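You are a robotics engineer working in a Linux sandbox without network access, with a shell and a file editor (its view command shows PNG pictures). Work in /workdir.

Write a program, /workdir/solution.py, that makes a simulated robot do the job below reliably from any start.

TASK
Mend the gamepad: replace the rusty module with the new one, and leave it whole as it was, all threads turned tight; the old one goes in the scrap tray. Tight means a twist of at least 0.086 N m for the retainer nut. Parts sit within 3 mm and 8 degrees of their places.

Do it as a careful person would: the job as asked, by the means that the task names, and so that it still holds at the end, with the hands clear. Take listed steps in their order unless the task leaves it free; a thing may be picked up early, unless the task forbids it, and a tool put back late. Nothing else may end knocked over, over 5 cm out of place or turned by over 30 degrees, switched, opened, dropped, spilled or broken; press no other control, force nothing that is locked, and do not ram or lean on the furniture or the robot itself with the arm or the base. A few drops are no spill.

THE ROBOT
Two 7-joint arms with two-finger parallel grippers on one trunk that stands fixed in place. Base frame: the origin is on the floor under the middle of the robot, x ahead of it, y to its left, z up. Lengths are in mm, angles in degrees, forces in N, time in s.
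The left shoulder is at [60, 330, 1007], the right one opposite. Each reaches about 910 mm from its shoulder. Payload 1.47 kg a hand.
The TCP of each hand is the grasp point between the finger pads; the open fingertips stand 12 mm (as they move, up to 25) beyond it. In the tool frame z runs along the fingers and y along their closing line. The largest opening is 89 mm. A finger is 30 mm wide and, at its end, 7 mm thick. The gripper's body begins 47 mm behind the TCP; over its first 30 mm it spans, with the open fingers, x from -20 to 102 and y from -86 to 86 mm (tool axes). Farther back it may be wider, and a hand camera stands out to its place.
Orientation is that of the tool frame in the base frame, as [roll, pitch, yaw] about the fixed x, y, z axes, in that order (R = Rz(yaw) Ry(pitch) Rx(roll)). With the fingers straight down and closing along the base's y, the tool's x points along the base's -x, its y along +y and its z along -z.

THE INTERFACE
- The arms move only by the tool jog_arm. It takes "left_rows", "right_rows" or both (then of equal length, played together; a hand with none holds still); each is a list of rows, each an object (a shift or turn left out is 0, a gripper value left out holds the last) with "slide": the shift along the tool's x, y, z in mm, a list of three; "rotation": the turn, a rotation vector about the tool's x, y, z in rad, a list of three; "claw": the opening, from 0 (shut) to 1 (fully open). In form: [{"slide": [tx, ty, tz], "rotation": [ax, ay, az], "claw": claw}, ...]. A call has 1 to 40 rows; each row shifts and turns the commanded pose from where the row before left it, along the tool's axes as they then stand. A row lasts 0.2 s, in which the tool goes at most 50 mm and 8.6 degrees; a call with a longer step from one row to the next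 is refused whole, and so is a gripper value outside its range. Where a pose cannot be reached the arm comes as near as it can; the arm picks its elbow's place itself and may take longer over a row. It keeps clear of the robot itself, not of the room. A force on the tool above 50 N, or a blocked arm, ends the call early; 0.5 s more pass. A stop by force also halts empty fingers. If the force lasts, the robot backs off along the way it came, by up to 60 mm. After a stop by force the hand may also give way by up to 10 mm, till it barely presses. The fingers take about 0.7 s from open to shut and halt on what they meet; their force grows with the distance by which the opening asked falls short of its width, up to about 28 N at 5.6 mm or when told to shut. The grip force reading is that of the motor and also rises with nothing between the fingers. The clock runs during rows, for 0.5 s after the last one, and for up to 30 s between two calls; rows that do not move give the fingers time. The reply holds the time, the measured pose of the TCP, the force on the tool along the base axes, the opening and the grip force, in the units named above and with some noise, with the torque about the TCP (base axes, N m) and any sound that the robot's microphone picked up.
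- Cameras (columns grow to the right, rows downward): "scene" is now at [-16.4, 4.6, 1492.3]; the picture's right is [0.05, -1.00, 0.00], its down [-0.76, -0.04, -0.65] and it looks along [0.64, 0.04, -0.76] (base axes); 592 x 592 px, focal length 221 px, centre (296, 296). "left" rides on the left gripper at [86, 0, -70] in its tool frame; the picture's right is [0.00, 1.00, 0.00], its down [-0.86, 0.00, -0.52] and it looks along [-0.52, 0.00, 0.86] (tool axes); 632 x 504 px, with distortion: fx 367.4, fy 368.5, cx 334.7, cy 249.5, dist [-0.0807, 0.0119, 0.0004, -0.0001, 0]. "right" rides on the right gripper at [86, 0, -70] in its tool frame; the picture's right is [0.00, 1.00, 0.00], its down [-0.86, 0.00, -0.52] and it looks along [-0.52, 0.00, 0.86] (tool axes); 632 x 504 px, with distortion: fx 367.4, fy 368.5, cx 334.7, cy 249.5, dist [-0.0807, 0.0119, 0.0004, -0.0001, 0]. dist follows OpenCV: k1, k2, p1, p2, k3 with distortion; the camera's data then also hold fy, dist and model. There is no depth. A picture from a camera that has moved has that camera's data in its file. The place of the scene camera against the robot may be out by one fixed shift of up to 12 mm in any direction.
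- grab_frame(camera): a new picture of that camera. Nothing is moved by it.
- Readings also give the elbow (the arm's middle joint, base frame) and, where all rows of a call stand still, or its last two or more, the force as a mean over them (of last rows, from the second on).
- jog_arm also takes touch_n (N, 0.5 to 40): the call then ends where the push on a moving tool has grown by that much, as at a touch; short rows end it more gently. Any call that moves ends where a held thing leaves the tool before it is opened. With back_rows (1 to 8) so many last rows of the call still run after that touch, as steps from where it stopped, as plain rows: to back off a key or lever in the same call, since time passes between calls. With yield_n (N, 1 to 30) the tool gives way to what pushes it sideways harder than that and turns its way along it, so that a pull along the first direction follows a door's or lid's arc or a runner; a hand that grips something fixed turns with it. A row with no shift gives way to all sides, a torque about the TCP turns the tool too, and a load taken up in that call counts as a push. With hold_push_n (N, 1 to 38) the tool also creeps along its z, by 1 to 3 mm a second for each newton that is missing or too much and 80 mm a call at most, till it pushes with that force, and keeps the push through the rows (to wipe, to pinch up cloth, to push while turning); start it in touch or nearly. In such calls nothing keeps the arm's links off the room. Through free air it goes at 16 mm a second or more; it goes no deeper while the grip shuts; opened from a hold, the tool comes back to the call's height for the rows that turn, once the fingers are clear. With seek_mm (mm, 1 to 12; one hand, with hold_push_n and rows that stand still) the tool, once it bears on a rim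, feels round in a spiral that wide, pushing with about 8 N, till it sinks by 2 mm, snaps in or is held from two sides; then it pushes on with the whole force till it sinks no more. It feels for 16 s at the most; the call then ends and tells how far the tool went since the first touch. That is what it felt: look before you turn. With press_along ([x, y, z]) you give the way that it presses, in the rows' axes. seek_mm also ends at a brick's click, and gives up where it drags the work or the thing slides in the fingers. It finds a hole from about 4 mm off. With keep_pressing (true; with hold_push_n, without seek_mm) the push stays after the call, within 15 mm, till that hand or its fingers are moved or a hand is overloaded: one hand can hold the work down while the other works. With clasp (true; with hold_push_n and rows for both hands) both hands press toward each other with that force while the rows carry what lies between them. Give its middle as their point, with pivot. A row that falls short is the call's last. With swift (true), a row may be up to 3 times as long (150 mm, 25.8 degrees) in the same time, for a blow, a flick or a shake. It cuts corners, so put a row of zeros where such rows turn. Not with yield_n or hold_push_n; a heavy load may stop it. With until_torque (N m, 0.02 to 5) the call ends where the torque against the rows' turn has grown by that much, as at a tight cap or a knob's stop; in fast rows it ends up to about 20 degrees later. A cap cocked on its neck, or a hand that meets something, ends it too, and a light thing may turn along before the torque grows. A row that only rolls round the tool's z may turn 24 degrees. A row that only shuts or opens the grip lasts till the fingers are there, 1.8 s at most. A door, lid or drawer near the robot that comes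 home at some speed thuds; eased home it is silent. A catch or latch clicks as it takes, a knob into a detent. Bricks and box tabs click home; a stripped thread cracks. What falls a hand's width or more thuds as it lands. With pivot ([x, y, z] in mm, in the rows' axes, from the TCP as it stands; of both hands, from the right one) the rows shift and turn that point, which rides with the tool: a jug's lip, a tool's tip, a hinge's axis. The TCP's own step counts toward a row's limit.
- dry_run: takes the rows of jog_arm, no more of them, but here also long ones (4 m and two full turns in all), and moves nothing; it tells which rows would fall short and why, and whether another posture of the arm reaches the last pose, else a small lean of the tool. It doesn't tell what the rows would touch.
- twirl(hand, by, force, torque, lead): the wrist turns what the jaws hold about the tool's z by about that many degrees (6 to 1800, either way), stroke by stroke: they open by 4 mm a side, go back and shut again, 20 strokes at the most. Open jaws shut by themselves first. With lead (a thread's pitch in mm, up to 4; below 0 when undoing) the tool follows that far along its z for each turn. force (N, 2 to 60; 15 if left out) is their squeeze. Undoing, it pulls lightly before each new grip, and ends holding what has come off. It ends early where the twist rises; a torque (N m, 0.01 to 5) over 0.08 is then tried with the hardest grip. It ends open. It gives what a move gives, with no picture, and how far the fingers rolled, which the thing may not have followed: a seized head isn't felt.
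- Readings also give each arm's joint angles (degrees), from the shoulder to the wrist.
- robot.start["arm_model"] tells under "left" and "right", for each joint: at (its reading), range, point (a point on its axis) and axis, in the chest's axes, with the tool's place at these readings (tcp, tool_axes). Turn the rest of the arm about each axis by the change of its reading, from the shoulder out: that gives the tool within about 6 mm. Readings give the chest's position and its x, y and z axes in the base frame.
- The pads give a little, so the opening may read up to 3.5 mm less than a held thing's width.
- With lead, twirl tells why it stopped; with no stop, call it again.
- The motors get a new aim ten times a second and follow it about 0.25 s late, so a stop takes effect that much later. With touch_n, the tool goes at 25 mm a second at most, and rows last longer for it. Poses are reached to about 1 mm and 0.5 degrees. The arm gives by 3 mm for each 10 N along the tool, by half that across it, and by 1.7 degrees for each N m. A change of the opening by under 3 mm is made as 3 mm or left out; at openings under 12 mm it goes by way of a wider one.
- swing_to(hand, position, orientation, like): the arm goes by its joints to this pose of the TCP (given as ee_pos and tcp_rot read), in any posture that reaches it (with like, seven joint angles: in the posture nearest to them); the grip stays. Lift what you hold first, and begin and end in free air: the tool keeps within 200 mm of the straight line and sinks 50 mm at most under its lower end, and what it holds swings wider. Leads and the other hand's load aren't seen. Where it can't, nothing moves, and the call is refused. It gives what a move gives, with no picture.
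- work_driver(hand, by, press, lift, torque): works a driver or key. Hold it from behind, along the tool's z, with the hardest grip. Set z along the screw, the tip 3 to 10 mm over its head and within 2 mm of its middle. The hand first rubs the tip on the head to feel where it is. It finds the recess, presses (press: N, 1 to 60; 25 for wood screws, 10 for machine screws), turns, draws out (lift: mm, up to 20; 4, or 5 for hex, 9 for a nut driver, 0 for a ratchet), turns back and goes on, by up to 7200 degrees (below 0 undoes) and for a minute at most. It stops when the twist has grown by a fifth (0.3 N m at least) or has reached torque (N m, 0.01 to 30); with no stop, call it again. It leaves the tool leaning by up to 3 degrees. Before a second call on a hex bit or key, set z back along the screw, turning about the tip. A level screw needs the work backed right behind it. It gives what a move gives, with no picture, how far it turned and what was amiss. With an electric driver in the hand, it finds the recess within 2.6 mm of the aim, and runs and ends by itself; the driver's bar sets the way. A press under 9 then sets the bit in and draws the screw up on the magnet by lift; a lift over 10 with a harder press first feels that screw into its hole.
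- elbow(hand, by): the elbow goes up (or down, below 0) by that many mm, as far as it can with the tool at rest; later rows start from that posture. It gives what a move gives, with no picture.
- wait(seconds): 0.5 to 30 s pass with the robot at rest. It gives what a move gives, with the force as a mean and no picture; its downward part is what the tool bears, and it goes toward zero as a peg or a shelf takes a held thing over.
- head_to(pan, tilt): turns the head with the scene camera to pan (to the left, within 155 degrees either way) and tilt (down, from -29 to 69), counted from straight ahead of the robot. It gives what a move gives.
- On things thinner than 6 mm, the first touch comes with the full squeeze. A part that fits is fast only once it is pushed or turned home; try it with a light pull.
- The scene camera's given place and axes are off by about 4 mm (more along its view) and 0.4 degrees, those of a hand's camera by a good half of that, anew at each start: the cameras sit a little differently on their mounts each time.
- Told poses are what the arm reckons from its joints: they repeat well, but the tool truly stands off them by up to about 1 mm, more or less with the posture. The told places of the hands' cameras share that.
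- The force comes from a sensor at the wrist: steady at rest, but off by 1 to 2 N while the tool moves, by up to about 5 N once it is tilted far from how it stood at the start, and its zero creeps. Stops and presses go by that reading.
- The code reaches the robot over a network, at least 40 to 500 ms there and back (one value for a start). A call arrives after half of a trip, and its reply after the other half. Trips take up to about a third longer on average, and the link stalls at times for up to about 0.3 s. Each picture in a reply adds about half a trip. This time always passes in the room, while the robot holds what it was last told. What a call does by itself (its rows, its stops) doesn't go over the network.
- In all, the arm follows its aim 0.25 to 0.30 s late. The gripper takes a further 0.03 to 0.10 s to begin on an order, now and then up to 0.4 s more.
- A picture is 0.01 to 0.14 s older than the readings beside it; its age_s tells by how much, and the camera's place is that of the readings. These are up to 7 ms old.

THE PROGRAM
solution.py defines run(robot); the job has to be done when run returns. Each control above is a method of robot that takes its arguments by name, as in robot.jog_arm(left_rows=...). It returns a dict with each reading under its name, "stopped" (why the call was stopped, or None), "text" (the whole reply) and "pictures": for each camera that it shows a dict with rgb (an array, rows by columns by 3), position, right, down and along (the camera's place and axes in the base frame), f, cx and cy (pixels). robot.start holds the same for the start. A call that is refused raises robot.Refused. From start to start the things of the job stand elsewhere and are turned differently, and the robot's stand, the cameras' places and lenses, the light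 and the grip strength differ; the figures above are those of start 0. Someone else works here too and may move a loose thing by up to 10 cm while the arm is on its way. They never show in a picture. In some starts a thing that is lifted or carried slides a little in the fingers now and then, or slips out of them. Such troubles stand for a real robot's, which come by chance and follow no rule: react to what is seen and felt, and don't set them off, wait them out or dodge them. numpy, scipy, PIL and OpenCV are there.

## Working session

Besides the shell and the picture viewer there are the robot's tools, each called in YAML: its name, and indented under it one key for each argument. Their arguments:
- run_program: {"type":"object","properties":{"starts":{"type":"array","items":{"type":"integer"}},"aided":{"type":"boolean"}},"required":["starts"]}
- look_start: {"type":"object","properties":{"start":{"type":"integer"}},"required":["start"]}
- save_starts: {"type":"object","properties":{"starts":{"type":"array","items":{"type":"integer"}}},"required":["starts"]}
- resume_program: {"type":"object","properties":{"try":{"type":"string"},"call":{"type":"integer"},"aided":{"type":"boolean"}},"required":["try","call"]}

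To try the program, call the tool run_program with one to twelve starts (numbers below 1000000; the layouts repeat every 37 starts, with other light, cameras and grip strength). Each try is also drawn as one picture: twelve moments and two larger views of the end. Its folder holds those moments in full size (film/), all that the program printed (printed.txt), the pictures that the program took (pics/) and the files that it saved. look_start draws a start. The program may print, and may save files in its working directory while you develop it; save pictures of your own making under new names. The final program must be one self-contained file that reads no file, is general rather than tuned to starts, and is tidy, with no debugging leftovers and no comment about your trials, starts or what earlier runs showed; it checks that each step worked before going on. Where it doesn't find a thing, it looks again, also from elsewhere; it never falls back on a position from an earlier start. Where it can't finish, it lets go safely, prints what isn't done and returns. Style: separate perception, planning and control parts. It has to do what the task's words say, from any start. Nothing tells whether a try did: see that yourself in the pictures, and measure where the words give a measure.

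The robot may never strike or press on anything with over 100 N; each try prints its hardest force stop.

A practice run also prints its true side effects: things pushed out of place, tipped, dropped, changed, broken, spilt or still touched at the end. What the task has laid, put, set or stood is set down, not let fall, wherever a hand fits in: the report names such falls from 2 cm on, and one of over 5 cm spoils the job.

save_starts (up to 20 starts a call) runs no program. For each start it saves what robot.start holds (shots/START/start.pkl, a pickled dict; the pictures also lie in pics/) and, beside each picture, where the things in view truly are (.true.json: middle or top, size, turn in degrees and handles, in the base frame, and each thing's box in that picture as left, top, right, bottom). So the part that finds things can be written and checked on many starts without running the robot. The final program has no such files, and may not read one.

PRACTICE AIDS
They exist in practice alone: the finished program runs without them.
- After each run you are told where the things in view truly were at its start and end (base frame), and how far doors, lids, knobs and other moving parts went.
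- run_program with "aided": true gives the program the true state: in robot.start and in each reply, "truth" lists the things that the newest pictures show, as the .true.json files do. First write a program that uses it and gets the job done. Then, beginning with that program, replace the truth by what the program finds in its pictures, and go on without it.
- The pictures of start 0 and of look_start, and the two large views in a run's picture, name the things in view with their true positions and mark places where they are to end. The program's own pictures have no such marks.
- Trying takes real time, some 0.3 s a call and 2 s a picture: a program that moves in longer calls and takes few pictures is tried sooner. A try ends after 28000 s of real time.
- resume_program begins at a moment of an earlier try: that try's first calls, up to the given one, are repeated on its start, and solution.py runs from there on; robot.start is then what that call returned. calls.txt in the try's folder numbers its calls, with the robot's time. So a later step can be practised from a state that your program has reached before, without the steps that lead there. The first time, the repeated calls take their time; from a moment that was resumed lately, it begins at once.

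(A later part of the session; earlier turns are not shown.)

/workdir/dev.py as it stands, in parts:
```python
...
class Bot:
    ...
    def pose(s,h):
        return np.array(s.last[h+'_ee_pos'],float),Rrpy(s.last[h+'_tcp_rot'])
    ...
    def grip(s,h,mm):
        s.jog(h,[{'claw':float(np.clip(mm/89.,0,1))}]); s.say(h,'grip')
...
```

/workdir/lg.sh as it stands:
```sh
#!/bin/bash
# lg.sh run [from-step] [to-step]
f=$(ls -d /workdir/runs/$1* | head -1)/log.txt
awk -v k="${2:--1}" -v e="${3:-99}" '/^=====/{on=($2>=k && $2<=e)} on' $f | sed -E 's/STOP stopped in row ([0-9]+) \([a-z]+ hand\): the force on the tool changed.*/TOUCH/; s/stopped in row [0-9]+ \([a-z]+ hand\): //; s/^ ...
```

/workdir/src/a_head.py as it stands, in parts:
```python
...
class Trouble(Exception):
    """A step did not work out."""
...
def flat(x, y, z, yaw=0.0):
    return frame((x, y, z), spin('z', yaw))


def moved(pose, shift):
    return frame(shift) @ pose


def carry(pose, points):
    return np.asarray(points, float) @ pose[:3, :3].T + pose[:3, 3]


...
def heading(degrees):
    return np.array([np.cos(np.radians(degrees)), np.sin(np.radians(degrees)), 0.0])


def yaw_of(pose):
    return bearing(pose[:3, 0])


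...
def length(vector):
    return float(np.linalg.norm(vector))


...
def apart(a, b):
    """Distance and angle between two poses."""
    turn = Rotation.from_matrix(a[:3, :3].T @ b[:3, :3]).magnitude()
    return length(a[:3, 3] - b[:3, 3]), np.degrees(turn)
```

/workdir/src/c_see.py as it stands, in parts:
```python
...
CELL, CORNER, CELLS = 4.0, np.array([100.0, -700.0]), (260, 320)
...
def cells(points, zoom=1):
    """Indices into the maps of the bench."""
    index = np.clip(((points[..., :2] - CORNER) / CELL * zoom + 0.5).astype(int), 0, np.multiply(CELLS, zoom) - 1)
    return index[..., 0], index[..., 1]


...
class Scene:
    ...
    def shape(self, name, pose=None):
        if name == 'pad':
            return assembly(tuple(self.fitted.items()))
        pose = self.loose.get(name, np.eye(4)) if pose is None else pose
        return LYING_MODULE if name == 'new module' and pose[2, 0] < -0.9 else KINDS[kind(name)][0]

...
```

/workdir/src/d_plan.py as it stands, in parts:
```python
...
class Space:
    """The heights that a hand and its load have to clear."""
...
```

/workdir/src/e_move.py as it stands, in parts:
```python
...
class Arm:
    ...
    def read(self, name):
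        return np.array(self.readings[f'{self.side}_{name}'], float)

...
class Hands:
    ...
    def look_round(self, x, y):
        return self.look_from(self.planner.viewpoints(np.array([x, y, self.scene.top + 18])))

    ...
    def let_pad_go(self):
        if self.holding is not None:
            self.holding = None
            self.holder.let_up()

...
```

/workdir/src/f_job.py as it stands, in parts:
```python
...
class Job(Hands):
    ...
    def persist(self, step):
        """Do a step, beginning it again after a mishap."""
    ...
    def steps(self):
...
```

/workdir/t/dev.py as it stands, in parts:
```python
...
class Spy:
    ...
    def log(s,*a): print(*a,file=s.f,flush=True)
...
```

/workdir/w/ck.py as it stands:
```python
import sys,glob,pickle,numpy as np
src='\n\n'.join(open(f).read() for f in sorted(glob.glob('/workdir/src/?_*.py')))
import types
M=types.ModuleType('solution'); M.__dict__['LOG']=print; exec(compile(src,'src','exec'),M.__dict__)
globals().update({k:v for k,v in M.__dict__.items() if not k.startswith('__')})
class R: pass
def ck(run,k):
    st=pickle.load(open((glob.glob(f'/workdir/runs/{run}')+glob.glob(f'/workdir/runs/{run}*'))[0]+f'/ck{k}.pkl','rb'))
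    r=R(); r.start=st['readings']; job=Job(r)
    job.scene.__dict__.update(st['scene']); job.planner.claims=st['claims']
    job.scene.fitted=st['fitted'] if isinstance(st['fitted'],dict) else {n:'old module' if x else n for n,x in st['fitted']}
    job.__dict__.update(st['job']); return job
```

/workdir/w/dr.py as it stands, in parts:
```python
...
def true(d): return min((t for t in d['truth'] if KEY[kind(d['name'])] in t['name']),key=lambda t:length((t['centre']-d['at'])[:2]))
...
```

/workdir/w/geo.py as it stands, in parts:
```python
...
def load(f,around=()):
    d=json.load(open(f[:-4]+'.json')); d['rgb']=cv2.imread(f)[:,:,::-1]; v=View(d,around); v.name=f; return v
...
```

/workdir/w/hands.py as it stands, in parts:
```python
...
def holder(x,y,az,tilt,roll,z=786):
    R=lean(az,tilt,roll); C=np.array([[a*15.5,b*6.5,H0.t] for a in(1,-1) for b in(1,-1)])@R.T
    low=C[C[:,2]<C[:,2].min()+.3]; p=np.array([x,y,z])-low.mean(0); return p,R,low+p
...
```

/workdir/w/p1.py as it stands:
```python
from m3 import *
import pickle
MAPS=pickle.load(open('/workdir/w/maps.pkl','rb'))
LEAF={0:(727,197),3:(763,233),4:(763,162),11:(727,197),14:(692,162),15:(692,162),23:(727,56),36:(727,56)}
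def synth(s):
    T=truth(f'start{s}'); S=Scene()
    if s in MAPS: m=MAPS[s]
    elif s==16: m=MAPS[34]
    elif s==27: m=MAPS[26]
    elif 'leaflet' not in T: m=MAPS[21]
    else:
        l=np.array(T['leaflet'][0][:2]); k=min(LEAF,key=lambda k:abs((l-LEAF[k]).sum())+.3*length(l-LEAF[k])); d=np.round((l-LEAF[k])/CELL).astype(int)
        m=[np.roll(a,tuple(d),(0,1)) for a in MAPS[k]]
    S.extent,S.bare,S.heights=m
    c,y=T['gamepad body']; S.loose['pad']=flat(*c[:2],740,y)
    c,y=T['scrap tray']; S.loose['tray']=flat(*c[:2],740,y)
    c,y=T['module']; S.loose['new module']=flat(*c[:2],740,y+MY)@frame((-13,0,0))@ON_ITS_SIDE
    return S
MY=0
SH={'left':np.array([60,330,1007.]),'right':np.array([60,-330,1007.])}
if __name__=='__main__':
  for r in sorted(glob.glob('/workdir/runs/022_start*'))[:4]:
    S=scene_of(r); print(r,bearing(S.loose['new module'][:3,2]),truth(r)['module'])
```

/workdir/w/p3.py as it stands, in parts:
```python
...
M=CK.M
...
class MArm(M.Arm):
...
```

```bash
cd /workdir && W=200 ./lg.sh 055_start31 14 14 | head -50; W=220 ./lg.sh 055_start31 19 19
```

```text
===== 14 screw the nut on call 441
442 go>order R [580.6 -68.1 818.0] F [0.1 -0.8 0.5] Mz -0.01 w 23.7  q [2 35 30 99 -22 52 -76] el 1220
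443 raise_elbow>order R [580.0 -67.6 818.6] F [-0.1 -0.4 0.9] Mz 0.0 w 23.7  right hand out of reach approached as far as the arm can: row 1 q [8 33 22 99 -16 51 -80] el 1225
    see nut [580.4 -67.8 740.7] 116.7 share 0.76 [0.3 0.5 0. ]
445 lower>order R [581.0 -68.3 767.7] F [-0.3 -0.6 0.9] Mz -0.01 w 23.7  
446 settle>order R [580.1 -67.6 768.5] F [-0.3 -0.5 0.9] Mz 0.0 w 23.7  
447 grip>order R [580.2 -67.6 768.6] F [-0.3 -0.5 0.5] Mz 0.0 w 16.8  
      TRUE load nut off(tool) [ 0.7 -0.1  0.4] tilt 0 yaw -98.0 at [580.0 -68.0 757.0]
448 shift>order R [580.3 -68.5 780.3] F [0.0 -0.4 0.4] Mz -0.01 w 16.8  
449 go>order R [646.6 -176.8 850.1] F [0.1 -0.7 0.2] Mz -0.01 w 16.8  q [31 35 -21 91 14 57 110] el 1220
450 raise_elbow>order R [646.4 -176.8 850.0] F [-0.1 -0.6 0.3] Mz -0.02 w 16.8  right hand out of reach approached as far as the arm can: row 1 q [31 35 -21 91 14 57 110] el 1220
    see pad [ 636.5 -174.6  740.7] -104.2 share 0.89 [-0.2 -0.1  0. ]
    see nut [ 646.2 -177.5  822.1] -103.9 share 1.0 [-0.3 -0.9  0. ]
452 go>order R [644.5 -175.7 811.0] F [-0.2 -0.6 0.2] Mz -0.01 w 16.8  
453 settle>order R [645.9 -176.0 811.1] F [-0.3 -0.7 0.2] Mz -0.02 w 16.8  
454 lower>order R [646.0 -175.9 805.0] F [-0.2 -0.5 0.4] Mz 0.0 w 16.3 TOUCH
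  proud 4.40 [0.48 0.22]
455 grip>order R [646.0 -175.9 805.0] F [0.0 -0.5 0.4] Mz -0.01 w 23.7  
456 go>order R [645.8 -176.1 855.4] F [-0.4 -0.7 0.4] Mz -0.01 w 23.7  
457 go>order R [645.8 -176.6 852.1] F [-0.1 -0.5 0.3] Mz 0.0 w 23.7  q [-6 35 26 91 -17 58 -125] el 1219
458 raise_elbow>order R [645.8 -176.1 852.2] F [-0.3 -0.6 0.5] Mz -0.02 w 23.7  right hand out of reach approached as far as the arm can: row 1 q [6 33 11 91 -7 56 -131] el 1225
    see pad [ 637.9 -175.   740.7] -104.1 share 0.76 [ 1.4 -0.4  0. ]
460 lower>order R [646.1 -177.8 809.8] F [-0.2 -0.8 0.4] Mz -0.01 w 23.7 TOUCH
MISHAP the hand met something on its way to the nut
462 shift>order R [646.6 -177.5 865.1] F [-0.2 -0.5 0.4] Mz 0.0 w 23.7  
463 go>order R [638.5 -175.2 879.4] F [-0.1 -0.7 0.4] Mz 0.0 w 88.8  q [9 29 8 92 -4 59 -107] el 1237
    see pad [ 636.7 -175.2  740.7] -104.4 share 0.88 [-1.2 -0.2  0. ]
465 go>order R [645.3 -177.2 851.0] F [-0.2 -0.4 0.8] Mz 0.0 w 23.7  q [5 33 12 91 -8 56 -130] el 1224
    see pad [ 637.  -175.2  740.7] -104.3 share 0.81 [0.3 0.  0. ]
467 lower>order R [645.5 -177.1 802.0] F [0.0 -0.4 0.7] Mz 0.0 w 23.7  
468 screw_on>order R [645.4 -177.1 801.9] F [-3.9 -1.7 7.2] Mz -0.01 w 16.0  
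469 screw_on>order R [645.3 -177.1 801.8] F [-4.0 -2.0 7.1] Mz 0.0 w 16.0  
470 screw_on>order R [645.3 -177.0 801.6] F [-3.7 -2.1 6.8] Mz 0.0 w 16.0  
471 screw_on>order R [645.2 -177.1 801.5] F [-3.7 -1.5 6.9] Mz 0.01 w 16.0  
472 screw_on>order R [645.0 -177.2 801.5] F [-3.9 -1.6 7.3] Mz 0.01 w 16.0  
473 screw_on>order R [645.1 -177.1 801.4] F [-3.6 -1.5 7.7] Mz 0.0 w 16.0  
474 screw_on>order R [645.2 -177.1 801.3] F [-5.0 -1.1 6.0] Mz 0.01 w 16.0  
475 screw_on>order R [645.1 -177.1 801.1] F [-2.7 -1.4 5.6] Mz 0.01 w 16.0  
476 screw_on>order R [645.1 -177.1 801.0] F [-2.6 -0.9 5.5] Mz 0.0 w 16.0  
477 screw_on>order R [645.3 -177.0 801.0] F [-2.8 -1.2 5.7] Mz 0.02 w 16.0  
478 screw_on>order R [645.5 -177.0 800.9] F [-2.5 -1.1 5.4] Mz 0.01 w 16.0  
479 screw_on>order R [645.6 -177.3 801.8] F [-0.5 -0.6 0.6] Mz -0.01 w 24.0  
480 screw_on>order R [645.5 -176.9 801.6] F [-4.1 -1.5 7.4] Mz -0.02 w 16.0  
481 screw_on>order R [645.6 -176.9 801.5] F [-3.7 0.0 6.6] Mz 0.0 w 16.0  
482 screw_on>order R [645.6 -176.8 801.4] F [-3.3 -0.1 6.3] Mz 0.02 w 16.0  
483 screw_on>order R [645.7 -176.8 801.3] F [-3.9 -0.8 7.1] Mz 0.01 w 16.0  
484 screw_on>order R [645.6 -176.8 801.0] F [-2.4 0.3 5.1] Mz 0.0 w 15.7  
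485 screw_on>order R [645.6 -176.9 800.9] F [-2.8 -0.8 5.4] Mz 0.01 w 15.7  
486 screw_on>order R [645.6 -177.0 800.8] F [-2.9 -0.6 5.5] Mz 0.01 w 15.7  
487 screw_on>order R [645.5 -177.1 800.6] F [-2.9 -0.6 5.1] Mz 0.01 w 15.7  
===== 19 put the pad back call 662
663 go>order R [655.3 -180.3 833.2] F [0.0 -0.7 0.6] Mz -0.01 w 72.0  q [27 37 -16 89 12 56 111] el 1211
    see pad [ 637.2 -175.8  740.7] -104.5 share 0.88 [-0.3  0.7  0. ]
665 lower>order R [654.2 -180.0 781.8] F [0.1 -0.8 0.5] Mz -0.01 w 72.0  
666 settle>order R [655.3 -180.2 783.2] F [0.2 -0.6 0.5] Mz -0.01 w 72.0  
667 grip>order R [654.9 -180.1 783.1] F [0.2 -0.4 0.4] Mz -0.02 w 57.9  
      TRUE load pad off(tool) [-0.5  1.6  1.6] tilt 0 yaw -105.0 at [637.0 -176.0 778.0]
668 shift>order R [654.3 -180.6 794.5] F [0.2 -0.8 -2.9] Mz -0.02 w 57.9  
      TRUE load pad off(tool) [-0.6  2.8 32. ] tilt 0 yaw 8.0 at [648.0 -170.0 766.0]
669 go>order R [645.5 -151.3 813.0] F [0.1 -0.3 0.6] Mz -0.03 w 0.0 STOP the held thing left the tool; the comm q [12 37 6 91 -4 52 11] el 1209
MISHAP the load slipped out of the fingers
671 grip>order R [645.7 -151.2 813.2] F [0.2 -0.5 0.3] Mz -0.01 w 0.0  
      TRUE new place thumb cap [676.0 -157.0 795.0] -48.0 tilt 0
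672 grip>order R [645.7 -151.2 813.2] F [0.3 -0.6 0.4] Mz -0.02 w 8.0  
673 shift>order R [645.0 -151.7 865.4] F [0.0 -0.8 0.5] Mz -0.02 w 8.0  
674 go>order R [648.5 -168.3 879.1] F [0.1 -0.8 0.3] Mz -0.01 w 88.8  q [-5 35 26 87 -17 62 -100] el 1222
675 raise_elbow>order R [648.7 -168.4 879.3] F [0.1 -0.7 0.4] Mz 0.0 w 88.8  right hand out of reach approached as far as the arm can: row 1 q [4 33 14 88 -9 61 -104] el 1226
    see pad [ 647.7 -171.   740.7] 8.8 share 0.92 [-0.7 -2.1  0. ]
    see pad [ 647.6 -170.9  740.7] 8.8 share 0.92 [-0.1  0.1  0. ]
678 go>order R [499.8 -620.9 978.2] F [0.3 -0.5 0.3] Mz -0.01 w 88.8  q [-21 11 -14 102 3 68 -36] el 1285
mount [-1.6  -0.71 -2.79 -0.07 -0.05 -0.  ] top 740.7
```

View /workdir/runs/055_start31/film.png

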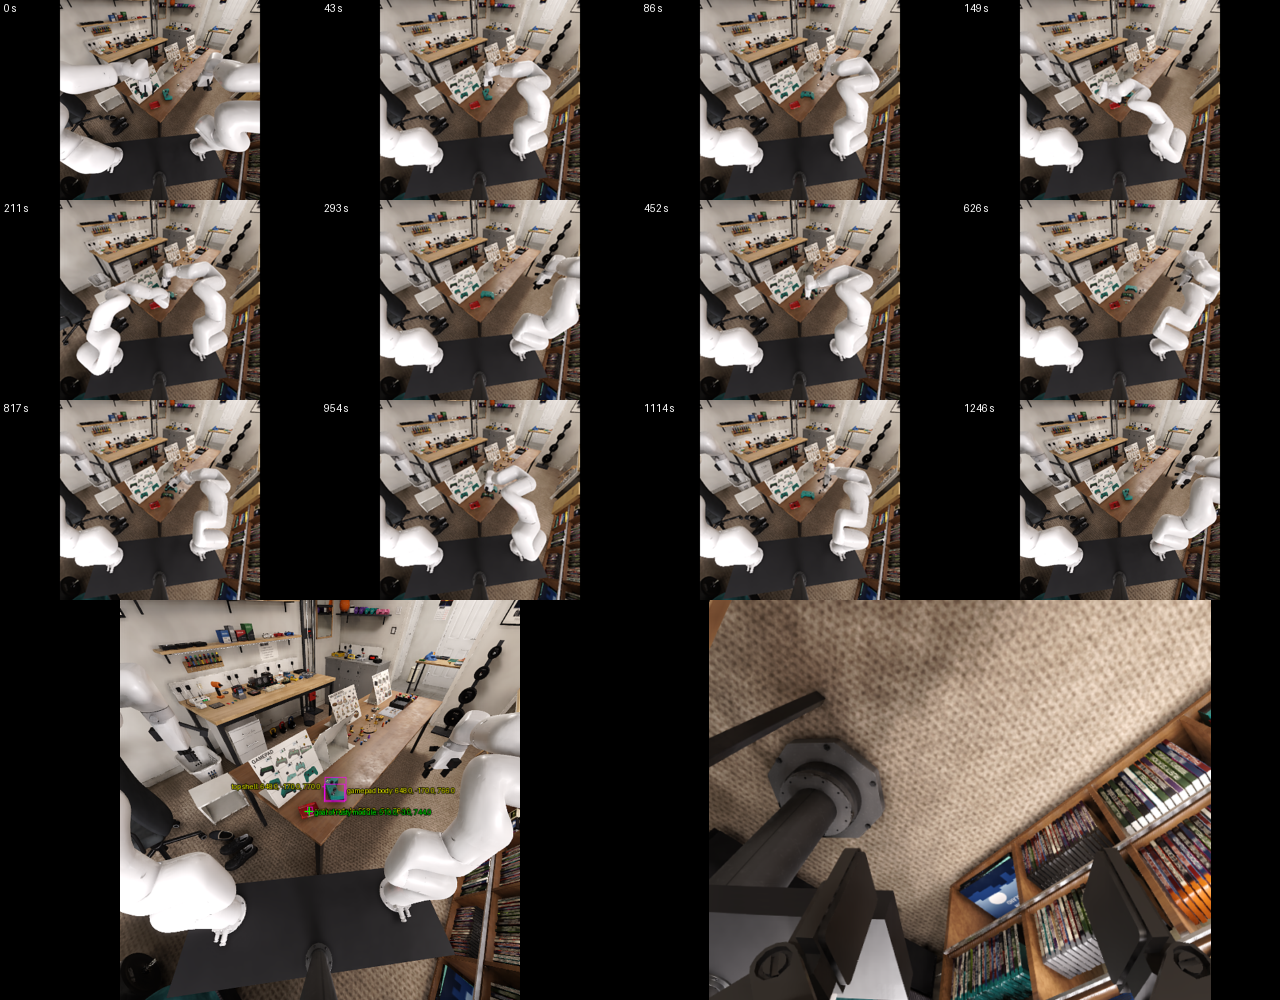

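```bash
cd /workdir/w && cat h2.py && python3 h6.py 053_start0 3 'new module' 2>&1 | tail -30
```

```text
from ck import *
import json,cv2
np.set_printoptions(precision=1,suppress=True)
def pic(f):
    j=json.load(open(f[:-4]+'.json')); j['rgb']=cv2.imread(f)[:,:,::-1]; return j
from m3 import truth
from ck import *
if __name__=='__main__':
  for run in sys.argv[1:]:
    s=int(run.split('start')[1]); job=ck(run,2); S=job.scene
    fs=sorted(glob.glob(f'/workdir/runs/{run}/pics/*_right.png'))[1:5]
    views=[]
    for f in fs:
        v=View(pic(f),[],S.gain); v.hands=[(hand_shape(89,8),v.told@inverse(CAMERA))]; views.append(v.mount(S.mount))
    c=np.array(truth(f'start{s%37}')['scrap tray'][0])[:2]
    S.stage(views,'tray'); p,sh=refine(views,TRAY,S.loose['tray'],reaches=(10,5,3,2))
    try: late=ck(run,12).scene.loose['tray'][:2,3]-c
    except Exception: late=None
    print(run,'survey',S.loose['tray'][:2,3]-c,'refit',p[:2,3]-c,round(sh,2),'late',late)
{'pad': (array([621., -76., 740.]), 0, -94), 'tray': (array([504.,  95., 740.]), 0, 58), 'new module': (array([860., -85., 750.]), 90, -171)}
no grip suits the new module
False
Traceback (most recent call last):
  File "/workdir/w/h6.py", line 14, in <module>
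    g=G[0]; p=pose@g.pose; print(P.suits(p,g.opening,sp,spare=-6), wrist_is_free(p,sh,'right'), sp.clears(arm_points(p,g.opening,sh)), sh, P.shoulders, P.scene is S)
      ~^^^
IndexError: list index out of range
```

View /workdir/w/o.png

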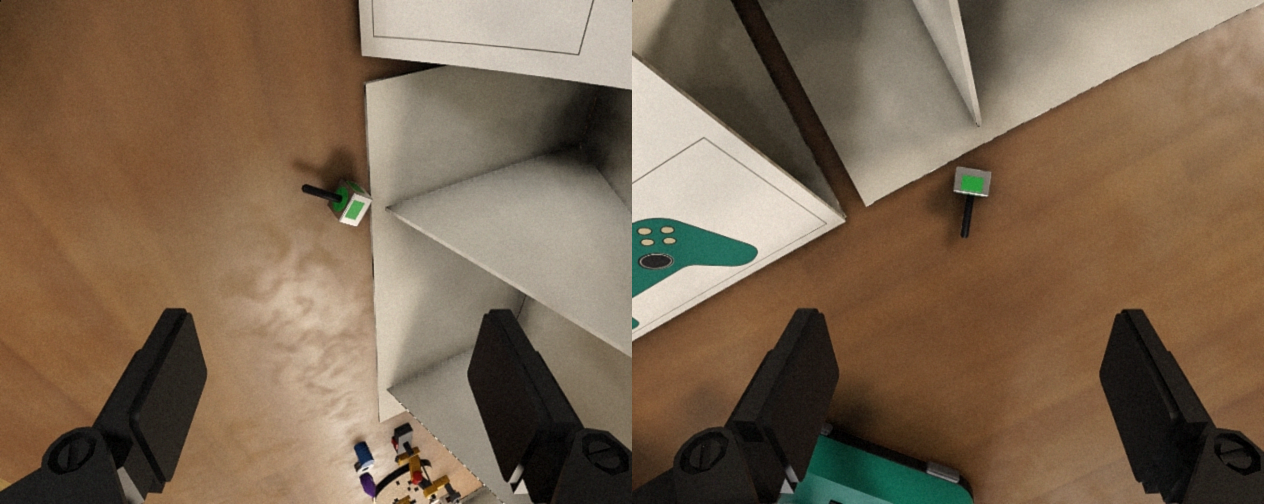

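```bash
cd /workdir/w && cat p3.py; cat m3.py | head -40; grep -h -e 'TRUE moved' ../runs/05[012]*/log.txt | grep -v -e 'retainer' -e cross | cut -c1-140 | sort | uniq | head -60
```

```text
"""whole job, kinematics only"""
from p1 import *
import ck as CK
M=CK.M
base=CK.ck('047_start16',3).readings
M.LOG=lambda *a:None
class MArm(M.Arm):
    def put(s,p):
        old=s.pose; s.readings[s.side+'_ee_pos']=p[:3,3].copy(); s.readings[s.side+'_tcp_rot']=Rotation.from_matrix(p[:3,:3]).as_euler('xyz',degrees=True)
        s.readings[s.side+'_elbow']=arm_joints(p,s.shoulder)[2]; q=list(s.readings[s.side+'_joint angles']); q[6]=M.wrist_roll(p,s.shoulder)-175; s.readings[s.side+'_joint angles']=q; s.readings['stopped']=None
    def play(s,rows,**k):
        p=s.pose; ST['rows']+=len(rows)
        for r in rows:
            p=p@frame(r.get('slide',(0,0,0)),Rotation.from_rotvec(r.get('rotation',(0,0,0))).as_matrix())
            if 'claw' in r: s.readings[s.side+'_width']=r['claw']*89
            sl=M.slack(p,s.shoulder)
            if sl<ST['slack'][0]: ST['slack']=(round(sl),ST['step'],s.side)
            o=ST['job'].holder if s.side=='right' else ST['job'].worker
            g=M.forearm_gap(arm_joints(p,s.shoulder),arm_joints(o.pose,o.shoulder))
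            if g<ST['gap'][0]: ST['gap']=(round(g),ST['step'],s.side)
            ST['z']=max(ST['z'],(round(p[2,3]),ST['step'],s.side)) if ST['step']>1 and s.side=='right' else ST['z']
        s.put(p)
    def lower(s,goal,beyond=0.,slow=3.): s.put(goal); return beyond>0
    def press(s): s.pressing=-UP; s.sounds='snap'
    def let_up(s):
        if s.pressing is not None: s.pressing=None; s.shift(10*UP)
    def pull(s,l): s.shift(6*UP); return True
    def raise_elbow(s,w): pass
    def swing(s,g): s.put(g)
    def tug(s): return True
class MJob(M.Job):
    def look(s): s.follow_load()
    def locate(s,n): return True
    def check_load(s): pass
    def find(s,n): list(s.look_round(*carry(s.scene.pose(n),s.scene.shape(n).middle)[:2]))
    def take(s,name,grip):
        s.worker.put(s.scene.pose(name)@grip.pose); s.readings['right_width']=grip.width; s.load=M.Load(name,inverse(grip.pose),grip)
    def set_down(s,pose):
        n=s.load.name; super().set_down(pose); p=s.scene.loose[n]
        if tilt_of(p)<60 and n!='old module': s.scene.loose[n]=flat(*p[:2,3],s.scene.top,yaw_of(p))
    def survey(s):
        s.holder.put(s.RESTS['left']); s.readings['left_width']=0; list(s.overview())
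    def gauge(s):
        g=s.planner.bare_spot(); s.travel(s.worker,moved(g,40*UP),0); list(s.look_round(*carry(s.scene.pose('pad'),(0,10,0))[:2])); s.home=s.scene.pose('pad')
    def unscrew(s):
        s.send_holder_home(); s.take('nut',s.reach_for('nut',lambda:s.nut_grip(-135,28))); s.worker.play(M.rolling(-270)); s.scene.loose['pad']=s.scene.loose['pad']@flat(0,9,0,TURN)@flat(0,-9,0); s.loosened('nut'); s.lift_off(s.worker.pose); s.park()
    def screw_on(s):
        s.offer('nut','nut'); s.seated('nut'); s.reach_for('nut',lambda:s.nut_grip(135,29))
    def move_pad(s,p,w=(12,8)):
        if w[0]<2: ST['note']='REPLACED'
        super().move_pad(p,w)
    def find_rust(s):
        s.travel(s.worker,moved(s.scene.pose('pad')@SEATS['bar']@grip_for('bar').pose,90*UP),89); s.rusty=RUSTY; s.scene.fitted[RUSTY]='old module'; s.planner.to_pull={RUSTY}
M.Arm=MArm; M.Scene.track=lambda s,v,n:True
TURN=7 if 'T' in sys.argv else 3 if 't' in sys.argv else 0
RUSTY='right module' if 'R' in sys.argv else 'left module'
for s in [int(a) for a in sys.argv[1:] if a.isdigit()] or range(37):
    r=CK.R(); r.start={**base,'left_wrist_force':np.zeros(3),'right_wrist_force':np.zeros(3)}; job=MJob(r); job.scene.__dict__.update(synth(s).__dict__); t=time.time()
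    ST=dict(rows=0,slack=(999,),gap=(999,),z=(0,),job=job,step=0); out=''
    try:
        for k,(text,step) in enumerate(job.steps()): ST['step']=k; step()
    except M.Trouble as e: out=f'TROUBLE {k} {e}'
    print(s,'rows',ST['rows'],'slack',ST['slack'],'gap',ST['gap'],'z',ST['z'],f'{time.time()-t:.0f}s',ST.get('note',''),out,flush=True)
from m2 import *
def scene_of(r):
    vs,wood=views_of(r); S=Scene()
    S.extent,S.bare,S.heights=map_bench(vs,740)
    for name in('pad','tray','new module'):
        if not S.search(vs,name): print('MISSING',name)
    S.stage(vs); S.extent,S.bare,S.heights=map_bench(vs,740,S.things()); return S
def draw(S,extra=()):
    im=np.zeros(CELLS+(3,),np.uint8); im[S.extent]=(0,0,200); im[S.bare]=(60,100,140); im[S.heights>0]=np.repeat(100+S.heights[S.heights>0,None]/2,3,1)
    im=cv2.resize(im,None,fx=2,fy=2,interpolation=0)
    for k,(sh,T) in enumerate(S.things()+list(extra)):
        for lo,hi,*_ in sh.solids: cv2.polylines(im,[cv2.convexHull((((carry(T,np.vstack([lo,hi]))[:,:2]-CORNER)/CELL+.5)*2)[:,::-1].astype(np.int32))],True,(0,255,255) if k<len(S.loose) else (255,200,0))
    return im[::-1,::-1][20:,60:-40]
if __name__=='__main__':
  ims=[];import pickle; D={}
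  for r in sorted(glob.glob('/workdir/runs/02[12]_start*')):
    t=time.time(); S=scene_of(r); T=truth(r); ims.append(draw(S)); D[int(r.split('start')[1])%37]=S.extent,S.bare,S.heights
    print(r[-8:],round(time.time()-t),[(carry(S.loose[n],S.shape(n).middle)[:2]-T[k][0][:2]).round().tolist() for n,k in(('pad','gamepad body'),('tray','scrap tray'),('new module','module')) if n in S.loose and k in T],S.lies('new module'))
  mont(ims,'/workdir/v/a.png',4,scale=.8); pickle.dump(D,open('maps.pkl','wb'))
      TRUE moved gamepad body [460.0, -45.0, 770.0] -> [461.0, -45.0, 766.0] -76.0 tilt 0
      TRUE moved gamepad body [460.0, -46.0, 766.0] -> [460.0, -45.0, 770.0] -76.0 tilt 0
      TRUE moved gamepad body [461.0, -46.0, 766.0] -> [462.0, -48.0, 770.0] -73.0 tilt 0
      TRUE moved gamepad body [462.0, -48.0, 770.0] -> [463.0, -47.0, 766.0] -73.0 tilt 0
      TRUE moved gamepad body [501.0, 84.0, 766.0] -> [505.0, 81.0, 766.0] -88.0 tilt 0
      TRUE moved gamepad body [502.0, 82.0, 766.0] -> [503.0, 82.0, 770.0] -87.0 tilt 0
      TRUE moved gamepad body [503.0, 82.0, 766.0] -> [502.0, 82.0, 770.0] -88.0 tilt 0
      TRUE moved gamepad body [503.0, 82.0, 770.0] -> [503.0, 83.0, 766.0] -87.0 tilt 0
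      TRUE moved gamepad body [505.0, 80.0, 766.0] -> [500.0, 81.0, 766.0] -88.0 tilt 0
      TRUE moved gamepad body [505.0, 81.0, 766.0] -> [499.0, 83.0, 766.0] -90.0 tilt 0
      TRUE moved gamepad body [505.0, 82.0, 766.0] -> [500.0, 83.0, 766.0] -89.0 tilt 0
      TRUE moved gamepad body [505.0, 83.0, 766.0] -> [501.0, 85.0, 766.0] -95.0 tilt 0
      TRUE moved gamepad body [506.0, 82.0, 766.0] -> [499.0, 82.0, 766.0] -88.0 tilt 0
      TRUE moved gamepad body [507.0, 80.0, 766.0] -> [501.0, 82.0, 766.0] -93.0 tilt 0
      TRUE moved gamepad body [516.0, -150.0, 801.0] -> [517.0, -149.0, 777.0] -104.0 tilt 8
      TRUE moved gamepad body [517.0, -149.0, 777.0] -> [517.0, -149.0, 833.0] -104.0 tilt 8
      TRUE moved gamepad body [517.0, -149.0, 777.0] -> [521.0, -148.0, 777.0] -103.0 tilt 10
      TRUE moved gamepad body [517.0, -149.0, 806.0] -> [517.0, -149.0, 777.0] -104.0 tilt 8
      TRUE moved gamepad body [517.0, -149.0, 833.0] -> [517.0, -149.0, 806.0] -104.0 tilt 8
      TRUE moved gamepad body [517.0, -150.0, 770.0] -> [517.0, -151.0, 835.0] -105.0 tilt 0
      TRUE moved gamepad body [517.0, -151.0, 835.0] -> [516.0, -150.0, 801.0] -105.0 tilt 0
      TRUE moved gamepad body [518.0, -5.0, 766.0] -> [518.0, -6.0, 770.0] -69.0 tilt 0
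      TRUE moved gamepad body [518.0, -6.0, 770.0] -> [519.0, -5.0, 766.0] -69.0 tilt 0
      TRUE moved gamepad body [519.0, -148.0, 776.0] -> [519.0, -148.0, 827.0] -104.0 tilt 10
      TRUE moved gamepad body [519.0, -148.0, 827.0] -> [520.0, -148.0, 776.0] -104.0 tilt 9
      TRUE moved gamepad body [519.0, -5.0, 766.0] -> [519.0, -6.0, 770.0] -67.0 tilt 0
      TRUE moved gamepad body [520.0, -148.0, 776.0] -> [516.0, -148.0, 766.0] -103.0 tilt 0
      TRUE moved gamepad body [520.0, -148.0, 777.0] -> [520.0, -148.0, 827.0] -103.0 tilt 10
      TRUE moved gamepad body [520.0, -148.0, 777.0] -> [521.0, -148.0, 827.0] -103.0 tilt 9
      TRUE moved gamepad body [520.0, -148.0, 827.0] -> [521.0, -148.0, 777.0] -103.0 tilt 10
      TRUE moved gamepad body [521.0, -148.0, 827.0] -> [520.0, -148.0, 777.0] -104.0 tilt 10
      TRUE moved gamepad body [525.0, -4.0, 770.0] -> [524.0, -4.0, 766.0] -67.0 tilt 0
      TRUE moved gamepad body [525.0, -4.0, 770.0] -> [526.0, -4.0, 766.0] -63.0 tilt 0
      TRUE moved gamepad body [526.0, -11.0, 766.0] -> [527.0, -11.0, 770.0] -64.0 tilt 0
      TRUE moved gamepad body [526.0, -4.0, 766.0] -> [525.0, -4.0, 770.0] -67.0 tilt 0
      TRUE moved gamepad body [526.0, -5.0, 766.0] -> [525.0, -4.0, 770.0] -62.0 tilt 0
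      TRUE moved gamepad body [527.0, -11.0, 770.0] -> [529.0, -10.0, 766.0] -67.0 tilt 0
      TRUE moved gamepad body [528.0, -10.0, 766.0] -> [525.0, -13.0, 766.0] -66.0 tilt 0
      TRUE moved gamepad body [565.0, -187.0, 766.0] -> [566.0, -188.0, 770.0] -71.0 tilt 0
      TRUE moved gamepad body [567.0, -188.0, 766.0] -> [564.0, -187.0, 769.0] -72.0 tilt 0
      TRUE moved gamepad body [573.0, -100.0, 770.0] -> [574.0, -100.0, 766.0] -94.0 tilt 0
      TRUE moved gamepad body [576.0, -101.0, 766.0] -> [573.0, -100.0, 770.0] -94.0 tilt 0
      TRUE moved gamepad body [581.0, -50.0, 766.0] -> [583.0, -52.0, 769.0] -101.0 tilt 0
      TRUE moved gamepad body [581.0, 36.0, 766.0] -> [582.0, 35.0, 770.0] -87.0 tilt 0
      TRUE moved gamepad body [582.0, 35.0, 770.0] -> [582.0, 37.0, 766.0] -87.0 tilt 0
      TRUE moved gamepad body [583.0, -52.0, 766.0] -> [581.0, -50.0, 770.0] -103.0 tilt 0
      TRUE moved gamepad body [584.0, -52.0, 766.0] -> [580.0, -50.0, 766.0] -103.0 tilt 0
      TRUE moved gamepad body [588.0, -12.0, 766.0] -> [590.0, -14.0, 770.0] -77.0 tilt 0
      TRUE moved gamepad body [588.0, -19.0, 766.0] -> [590.0, -21.0, 770.0] -89.0 tilt 0
      TRUE moved gamepad body [589.0, -19.0, 770.0] -> [589.0, -20.0, 766.0] -88.0 tilt 0
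      TRUE moved gamepad body [590.0, -20.0, 766.0] -> [589.0, -19.0, 770.0] -88.0 tilt 0
      TRUE moved gamepad body [590.0, -21.0, 770.0] -> [590.0, -20.0, 766.0] -89.0 tilt 0
      TRUE moved gamepad body [596.0, -163.0, 770.0] -> [597.0, -164.0, 766.0] -62.0 tilt 0
      TRUE moved gamepad body [597.0, -165.0, 766.0] -> [596.0, -163.0, 770.0] -61.0 tilt 0
      TRUE moved gamepad body [615.0, -62.0, 766.0] -> [616.0, -64.0, 770.0] -96.0 tilt 0
      TRUE moved gamepad body [620.0, -221.0, 770.0] -> [620.0, -220.0, 766.0] -110.0 tilt 0
      TRUE moved gamepad body [621.0, -221.0, 766.0] -> [620.0, -221.0, 770.0] -110.0 tilt 0
      TRUE moved gamepad body [637.0, -171.0, 766.0] -> [637.0, -172.0, 770.0] -104.0 tilt 0
      TRUE moved gamepad body [637.0, -172.0, 770.0] -> [637.0, -171.0, 766.0] -104.0 tilt 0
      TRUE moved gamepad body [637.0, -174.0, 766.0] -> [637.0, -174.0, 836.0] -105.0 tilt 0
```

```bash
cd /workdir/w && cat > q7.py <<'EOF'
import re,glob,sys,numpy as np
for d in sorted(sum([glob.glob(f'/workdir/runs/{a}*') for a in sys.argv[1:]],[])):
    try: L=open(d+'/log.txt').read().split('\n')
    except: continue
    step=-1; out=[]; mis=False
    for l in L:
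        m=re.match(r'===== (\d+)',l)
        if m: step=int(m[1]); mis=False
        if 'slipped' in l: mis=True
        m=re.match(r'\s+TRUE moved (.*?) \[(.*?)\] -> \[(.*?)\] (\S+)',l)
        if m and not mis:
            a,b=[np.array(eval(m[k])) for k in (2,3)]
            if np.linalg.norm((a-b)[:2])>15 and abs(a[2]-b[2])<3: out.append(f'{step}:{m[1]} {np.linalg.norm(a-b):.0f}')
        m=re.match(r'\s+see (.*?) \[.*share (\S+) \[(.*)\]',l)
        if m and not mis and float(m[2])>.45:
            v=np.array([float(x) for x in m[3].split()])
            if np.linalg.norm(v)>20: out.append(f'{step}:see {m[1]} {np.linalg.norm(v):.0f}')
    if out: print(d.split('/')[-1],out[:5])
EOF
python3 q7.py 04 05; cat p1.py
```

```text
040_start10 ['18:see left cap 57']
040_start16 ['0:pulley sheave 95', '0:pulley sheave 95', '0:pulley sheave 95', '0:knurled nut 70', '0:flanged bearing 62']
040_start18 ['3:see new module 85']
042_start16 ['10:knurled nut 70', '10:knurled nut 70', '10:knurled nut 70', '10:knurled nut 70', '10:knurled nut 70']
043_start16 ['9:knurled nut 70', '9:flanged bearing 62', '9:pulley sheave 95', '9:knurled nut 70', '9:flanged bearing 62']
045_start16 ['10:see cross 49']
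048_start24 ['4:see pad 24']
051_start22 ['17:see right cap 94']
from m3 import *
import pickle
MAPS=pickle.load(open('/workdir/w/maps.pkl','rb'))
LEAF={0:(727,197),3:(763,233),4:(763,162),11:(727,197),14:(692,162),15:(692,162),23:(727,56),36:(727,56)}
def synth(s):
    T=truth(f'start{s}'); S=Scene()
    if s in MAPS: m=MAPS[s]
    elif s==16: m=MAPS[34]
    elif s==27: m=MAPS[26]
    elif 'leaflet' not in T: m=MAPS[21]
    else:
        l=np.array(T['leaflet'][0][:2]); k=min(LEAF,key=lambda k:abs((l-LEAF[k]).sum())+.3*length(l-LEAF[k])); d=np.round((l-LEAF[k])/CELL).astype(int)
        m=[np.roll(a,tuple(d),(0,1)) for a in MAPS[k]]
    S.extent,S.bare,S.heights=m
    c,y=T['gamepad body']; S.loose['pad']=flat(*c[:2],740,y)
    c,y=T['scrap tray']; S.loose['tray']=flat(*c[:2],740,y)
    c,y=T['module']; S.loose['new module']=flat(*c[:2],740,y+MY)@frame((-13,0,0))@ON_ITS_SIDE
    return S
MY=0
SH={'left':np.array([60,330,1007.]),'right':np.array([60,-330,1007.])}
if __name__=='__main__':
  for r in sorted(glob.glob('/workdir/runs/022_start*'))[:4]:
    S=scene_of(r); print(r,bearing(S.loose['new module'][:3,2]),truth(r)['module'])
```

```bash
cd /workdir/w && python3 - <<'EOF'
s=open('p3.py').read()
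i=s.index("for s in [int(a)")
open('p3lib.py','w').write(s[:i])
open('p3.py','w').write('exec(open("/workdir/w/p3lib.py").read())\n'+s[i:])
EOF
cat > p4.py <<'EOF'
"""someone moves a thing: kinematic campaign. args: layouts, n=trials per step, s=seed, k=steps"""
exec(open("/workdir/w/p3lib.py").read())
import copy as CP
opt=dict(a.split('=') for a in sys.argv[1:] if '=' in a)
N=int(opt.get('n',1)); KS=[int(k) for k in opt['k'].split(',')] if 'k' in opt else range(2,20)
class DJob(MJob):
    plan=None; true=None; notes=None
    def displace(s,n):
        if s.plan is None: return
        s.plan[0]-=1
        if s.plan[0]>=0 or (s.load and s.load.name==n) or (n=='pad' and s.holding is not None): return
        rng=s.plan[1]; s.plan=None; S=s.scene; p=S.loose[n]; sh=S.shape(n)
        free=S.bare&(M.Space(S,[n],margin=0).heights<S.top+300); H=S.heights; S.heights=H*0; free&=M.Space(S,[n]+([s.load.name] if s.load else []),margin=0).heights<S.top-3; S.heights=H
        room=CELL*ndimage.distance_transform_edt(free)
        for _ in range(200):
            c=carry(p,sh.middle); q=flat(*(c+rng.uniform(30,100)*heading(rng.uniform(0,360))),rng.uniform(-30,30))@moved(p,-c)
            if room[cells(carry(q,sh.points))].min()>7: break
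        else: return
        s.true=(n,q); s.notes.append(f'{n}->{q[:2,3].round()} {yaw_of(q):.0f} gap {room[cells(carry(q,sh.points))].min():.0f} reach {length(q[:2,3]-(60,-330)):.0f}')
    def locate(s,n):
        s.displace(n)
        if s.true and s.true[0]==n:
            near=apart(s.true[1],s.scene.loose[n])[0]<80
            if not near and n not in('pad','tray'): raise M.Trouble('not where it was')
            s.scene.loose[n]=s.true[1]; s.true=None
            if not near: s.let_pad_go(); next(s.look_round(*s.scene.pose(n)[:2,3]),None)
            return near
        return True
    def comb(s,n): next(s.look_round(*s.scene.pose(n)[:2,3]),None)
    def find(s,n):
        s.displace(n)
        if s.true and s.true[0]==n: s.scene.loose[n]=s.true[1]; s.true=None
        if len(list(s.look_round(*carry(s.scene.pose(n),s.scene.shape(n).middle)[:2])))<3: s.notes.append('FEWVIEWS')
    def drag(s,n): s.notes.append('drag'); super().drag(n)
MArm.grip=lambda s,o: s.readings.__setitem__(s.side+'_width',ST['job'].load.grip.width if o==0 and s.side=='right' and ST['job'].load else o)
M.print=lambda t:ST['job'].notes.append(t[8:])
def clone(job):
    j=CP.copy(job); j.readings=dict(job.readings); j.scene=CP.copy(job.scene); j.scene.loose=dict(job.scene.loose); j.scene.fitted=dict(job.scene.fitted)
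    j.worker,j.holder=CP.copy(job.worker),CP.copy(job.holder); j.worker.readings=j.holder.readings=j.readings
    j.planner=CP.copy(job.planner); j.planner.scene=j.scene; j.planner.claims=dict(job.planner.claims); j.planner.to_pull=set(job.planner.to_pull); j.notes=[]; return j
for s in [int(a) for a in sys.argv[1:] if a.isdigit()] or range(37):
    r=CK.R(); r.start={**base,'left_wrist_force':np.zeros(3),'right_wrist_force':np.zeros(3),'right_gripper_force':0}; job=DJob(r); job.scene.__dict__.update(synth(s).__dict__); t=time.time(); job.notes=[]
    ST=dict(rows=0,slack=(999,),gap=(999,),z=(0,),job=job,step=0); n=bad=0
    for k in range(max(KS)+1):
        for trial in range(N*(k in KS and k!=10)):
            j=clone(job); ST['job']=j; rng=np.random.default_rng([s,k,trial,int(opt.get('s',0))]); j.plan=[int(rng.choice([0,0,0,1,2] if k>=11 else [0])),rng]; n+=1
            try:
                j.persist(j.steps()[k][1]); kk=k; j.plan=None
                if j.notes and (j.notes[0].startswith(('pad','tray')) or k==3) and 'full' in opt:
                    for kk in range(k+1,20): j.persist(j.steps()[kk][1])
                if 'v' in opt or any(x in('drag','FEWVIEWS') or 'where it was' not in x for x in j.notes[1:]): print('  ',s,k,trial,'ok',*j.notes,flush=True)
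            except M.Trouble as e:
                bad+=1; print('  ',s,k,trial,'FAIL',*dict.fromkeys(j.notes),flush=True); pickle.dump((j.scene.__dict__,j.planner.claims,j.planner.to_pull,j.pad_place),open(f'/tmp/f_{s}_{k}_{trial}.pkl','wb'))
        ST['job']=job; ST['step']=k; job.steps()[k][1]()
    print(s,'trials',n,'failed',bad,f'{time.time()-t:.0f}s',flush=True)
EOF
(timeout 560 python3 p4.py 0 1 2 3 4 5 6 7 n=2 > /tmp/a.txt 2>&1 &) ; timeout 560 python3 p4.py 20 21 22 23 24 25 26 27 n=2 > /tmp/b.txt 2>&1; cut -c1-230 /tmp/a.txt /tmp/b.txt
```

```text
   0 4 0 ok pad->[ 664. -138.] -76 gap 9 reach 634 the pad has been moved.
   0 4 1 ok pad->[722. -73.] -81 gap 17 reach 710 the pad has been moved.
   0 7 0 ok pad->[ 662. -122.] -68 gap 12 reach 637 the pad has been moved.
   0 7 1 ok pad->[669. -69.] -73 gap 20 reach 663 the pad has been moved.
   0 11 0 ok pad->[661. -63.] -103 gap 25 reach 658 the pad has been moved.
   0 11 1 ok pad->[610.   6.] -65 gap 9 reach 645 the pad has been moved.
   0 16 1 ok cross->[ 779. -269.] -76 gap 56 reach 722 no grip suits the cross.
0 trials 34 failed 0 17s
   1 4 0 ok pad->[669. -10.] -114 gap 8 reach 688 the pad has been moved.
   1 4 1 ok pad->[639.   7.] -62 gap 16 reach 670 the pad has been moved.
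   1 7 0 ok pad->[553. -28.] -75 gap 14 reach 578 the pad has been moved.
   1 7 1 ok pad->[555. -17.] -120 gap 9 reach 586 the pad has been moved.
1 trials 34 failed 0 26s
   2 4 0 ok pad->[ 539. -195.] -91 gap 24 reach 498 the pad has been moved.
   2 4 1 ok pad->[ 706. -220.] -87 gap 34 reach 656 the pad has been moved.
   2 7 0 ok pad->[ 613. -165.] -121 gap 54 reach 577 the pad has been moved.
   2 7 1 ok pad->[ 556. -216.] -105 gap 17 reach 509 the pad has been moved.
   2 11 0 FAIL pad->[ 651. -188.] -89 gap 8 reach 608 the pad has been moved. no grip suits the pad.
   2 11 1 FAIL pad->[ 640. -184.] -111 gap 16 reach 598 the pad has been moved. no grip suits the pad.
2 trials 34 failed 2 19s
   3 4 0 ok pad->[463.  81.] -77 gap 26 reach 576 the pad has been moved.
   3 4 1 ok pad->[497. 121.] -91 gap 28 reach 628 the pad has been moved.
   3 7 0 ok pad->[483. 144.] -114 gap 17 reach 636 the pad has been moved.
   3 7 1 ok pad->[470.  84.] -85 gap 26 reach 582 the pad has been moved.
   3 11 0 ok pad->[524. 167.] -96 gap 8 reach 680 no clear way was found.
3 trials 34 failed 0 19s
   4 4 0 ok pad->[ 658. -107.] -105 gap 8 reach 638 the pad has been moved.
   4 4 1 ok pad->[674. -76.] -105 gap 20 reach 665 the pad has been moved.
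   4 7 0 ok pad->[ 705. -154.] -71 gap 37 reach 668 the pad has been moved.
   4 7 1 ok pad->[ 730. -146.] -64 gap 59 reach 695 the pad has been moved.
   4 11 0 ok old module->[739. -32.] -102 gap 40 reach 741 no grip suits the old module.
   4 11 1 ok pad->[ 694. -121.] -96 gap 12 reach 668 the pad has been moved.
   4 15 0 ok shell->[ 811. -204.] -110 gap 37 reach 761 no grip suits the shell. drag drag
   4 15 1 ok shell->[ 870. -251.] -131 gap 40 reach 814 not where it was. drag
4 trials 34 failed 0 105s
   5 3 0 ok new module->[582.  95.] 116 gap 9 reach 673 drag
   5 4 0 ok pad->[620. -90.] -99 gap 32 reach 610 the pad has been moved.
   5 4 1 ok pad->[536.  -8.] -105 gap 28 reach 575 the pad has been moved.
   5 7 0 ok pad->[598. -17.] -104 gap 11 reach 623 the pad has been moved.
   5 7 1 ok pad->[575. -66.] -122 gap 13 reach 579 the pad has been moved.
   5 11 0 ok pad->[569. -65.] -97 gap 17 reach 574 the pad has been moved.
5 trials 34 failed 0 20s
   6 2 0 ok pad->[783. -71.] -22 gap 31 reach 769 no grip suits the pad.
   6 4 0 ok pad->[623. -57.] -84 gap 40 reach 626 the pad has been moved.
   6 4 1 ok pad->[ 716. -111.] -111 gap 59 reach 692 the pad has been moved.
   6 7 0 ok pad->[694. -94.] -110 gap 28 reach 676 the pad has been moved.
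   6 7 1 ok pad->[717. -79.] -77 gap 41 reach 703 no clear way was found.
   6 11 1 ok pad->[678. -57.] -96 gap 11 reach 675 the pad has been moved.
6 trials 34 failed 0 70s
   7 4 0 ok pad->[ 659. -190.] -72 gap 26 reach 615 the pad has been moved.
   7 4 1 ok pad->[ 689. -165.] -72 gap 45 reach 650 the pad has been moved.
   20 2 1 ok pad->[751. -48.] -23 gap 20 reach 746 no grip suits the pad.
   20 4 0 ok pad->[634.  42.] -108 gap 45 reach 684 the pad has been moved.
   20 4 1 ok pad->[589.   6.] -108 gap 30 reach 627 the pad has been moved.
   20 7 0 ok pad->[610.  47.] -87 gap 16 reach 666 the pad has been moved.
   20 7 1 ok pad->[654.  44.] -100 gap 31 reach 702 the pad has been moved.
   20 11 0 ok old module->[500.   4.] 156 gap 8 reach 552 no grip suits the old module.
   20 11 1 ok pad->[671.  33.] -89 gap 20 reach 711 the pad has been moved.
   20 13 1 ok bar->[560.   9.] -85 gap 12 reach 604 no grip suits the bar.
20 trials 34 failed 0 22s
   21 4 0 ok pad->[601.  33.] -104 gap 8 reach 652 the pad has been moved.
   21 4 1 ok pad->[611.  39.] -77 gap 8 reach 663 the pad has been moved.
   21 7 0 ok pad->[631.  28.] -66 gap 9 reach 674 the pad has been moved.
   21 7 1 ok pad->[541.  68.] -70 gap 28 reach 624 the pad has been moved.
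   21 11 1 ok pad->[549. 101.] -59 gap 14 reach 652 the pad has been moved.
   21 13 0 ok bar->[514.  76.] -47 gap 9 reach 610 no grip suits the bar.
21 trials 34 failed 0 80s
   22 4 0 ok pad->[639. -41.] -95 gap 32 reach 648 the pad has been moved.
   22 4 1 ok pad->[618. -63.] -118 gap 18 reach 619 the pad has been moved.
   22 7 0 ok pad->[637. -72.] -106 gap 34 reach 632 the pad has been moved.
   22 7 1 ok pad->[ 724. -143.] -127 gap 20 reach 690 the pad has been moved.
   22 12 1 ok new module->[564. -71.] 8 gap 8 reach 567 no grip suits the new module.
   22 19 0 FAIL pad->[741. -95.] -95 gap 17 reach 720 no grip suits the pad.
22 trials 34 failed 1 17s
   23 4 0 ok pad->[ 604. -278.] -119 gap 9 reach 546 the pad has been moved.
   23 4 1 ok pad->[ 699. -272.] -129 gap 29 reach 642 the pad has been moved.
   23 7 0 ok pad->[ 604. -260.] -136 gap 28 reach 549 the pad has been moved.
   23 7 1 ok pad->[ 623. -281.] -84 gap 22 reach 565 the pad has been moved.
   23 11 0 ok pad->[ 631. -284.] -126 gap 14 reach 573 the pad has been moved.
   23 16 1 ok pad->[ 738. -231.] -123 gap 17 reach 686 no clear way was found.
23 trials 34 failed 0 18s
   24 4 0 ok pad->[580.  72.] -81 gap 20 reach 658 the pad has been moved.
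   24 4 1 ok pad->[571.  37.] -89 gap 14 reach 630 the pad has been moved.
   24 7 0 ok pad->[515.  86.] -70 gap 9 reach 617 the pad has been moved.
   24 7 1 ok pad->[507.  55.] -52 gap 11 reach 590 the pad has been moved.
   24 11 1 FAIL pad->[515.  82.] -60 gap 8 reach 614 the pad has been moved. no grip suits the pad.
   24 17 0 ok right cap->[ 773. -139.] -104 gap 32 reach 738 no grip suits the right cap.
24 trials 34 failed 1 65s
   25 4 0 ok pad->[ 674. -274.] -83 gap 68 reach 616 the pad has been moved.
   25 4 1 ok pad->[ 606. -271.] -137 gap 20 reach 549 the pad has been moved.
   25 7 0 ok pad->[ 681. -230.] -90 gap 20 reach 629 the pad has been moved.
   25 7 1 ok pad->[ 551. -144.] -111 gap 33 reach 525 the pad has been moved.
   25 11 0 ok pad->[ 602. -244.] -140 gap 8 reach 549 the pad has been moved.
   25 15 0 ok shell->[ 785. -328.] -87 gap 33 reach 725 not where it was. drag drag
25 trials 34 failed 0 15s
   26 4 0 ok pad->[551.  33.] -53 gap 34 reach 610 the pad has been moved.
   26 4 1 ok pad->[554.  50.] -56 gap 24 reach 624 the pad has been moved.
   26 7 0 ok pad->[548.  34.] -43 gap 28 reach 609 the pad has been moved.
   26 7 1 ok pad->[551.  69.] -81 gap 8 reach 633 the pad has been moved.
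   26 11 0 ok old module->[431. -90.] -71 gap 12 reach 442 no grip suits the old module.
   26 11 1 ok old module->[ 489. -112.] -99 gap 11 reach 481 no grip suits the old module.
   26 12 0 ok new module->[620. -54.] 150 gap 12 reach 624 no grip suits the new module.
   26 15 1 ok shell->[800. -53.] -89 gap 32 reach 791 no grip suits the shell. drag drag drag
26 trials 34 failed 0 76s
   27 4 0 ok pad->[448. -12.] -67 gap 11 reach 502 the pad has been moved.
   27 4 1 ok pad->[426. -59.] -88 gap 16 reach 455 the pad has been moved.
   27 7 0 ok pad->[415. -55.] -91 gap 12 reach 449 the pad has been moved.
   27 7 1 ok pad->[425. -64.] -94 gap 16 reach 452 the pad has been moved.
   27 11 1 ok old module->[570. -16.] 24 gap 8 reach 599 no grip suits the old module.
   27 12 0 ok new module->[450. 119.] -26 gap 24 reach 595 no grip suits the new module.
   27 12 1 ok new module->[439. 137.] 7 gap 8 reach 601 no grip suits the new module.
   27 13 1 ok bar->[ 586. -104.] -67 gap 11 reach 572 no grip suits the bar.
   27 15 1 ok shell->[755.  30.] -104 gap 36 reach 782 no grip suits the shell. drag
27 trials 34 failed 0 18s
```

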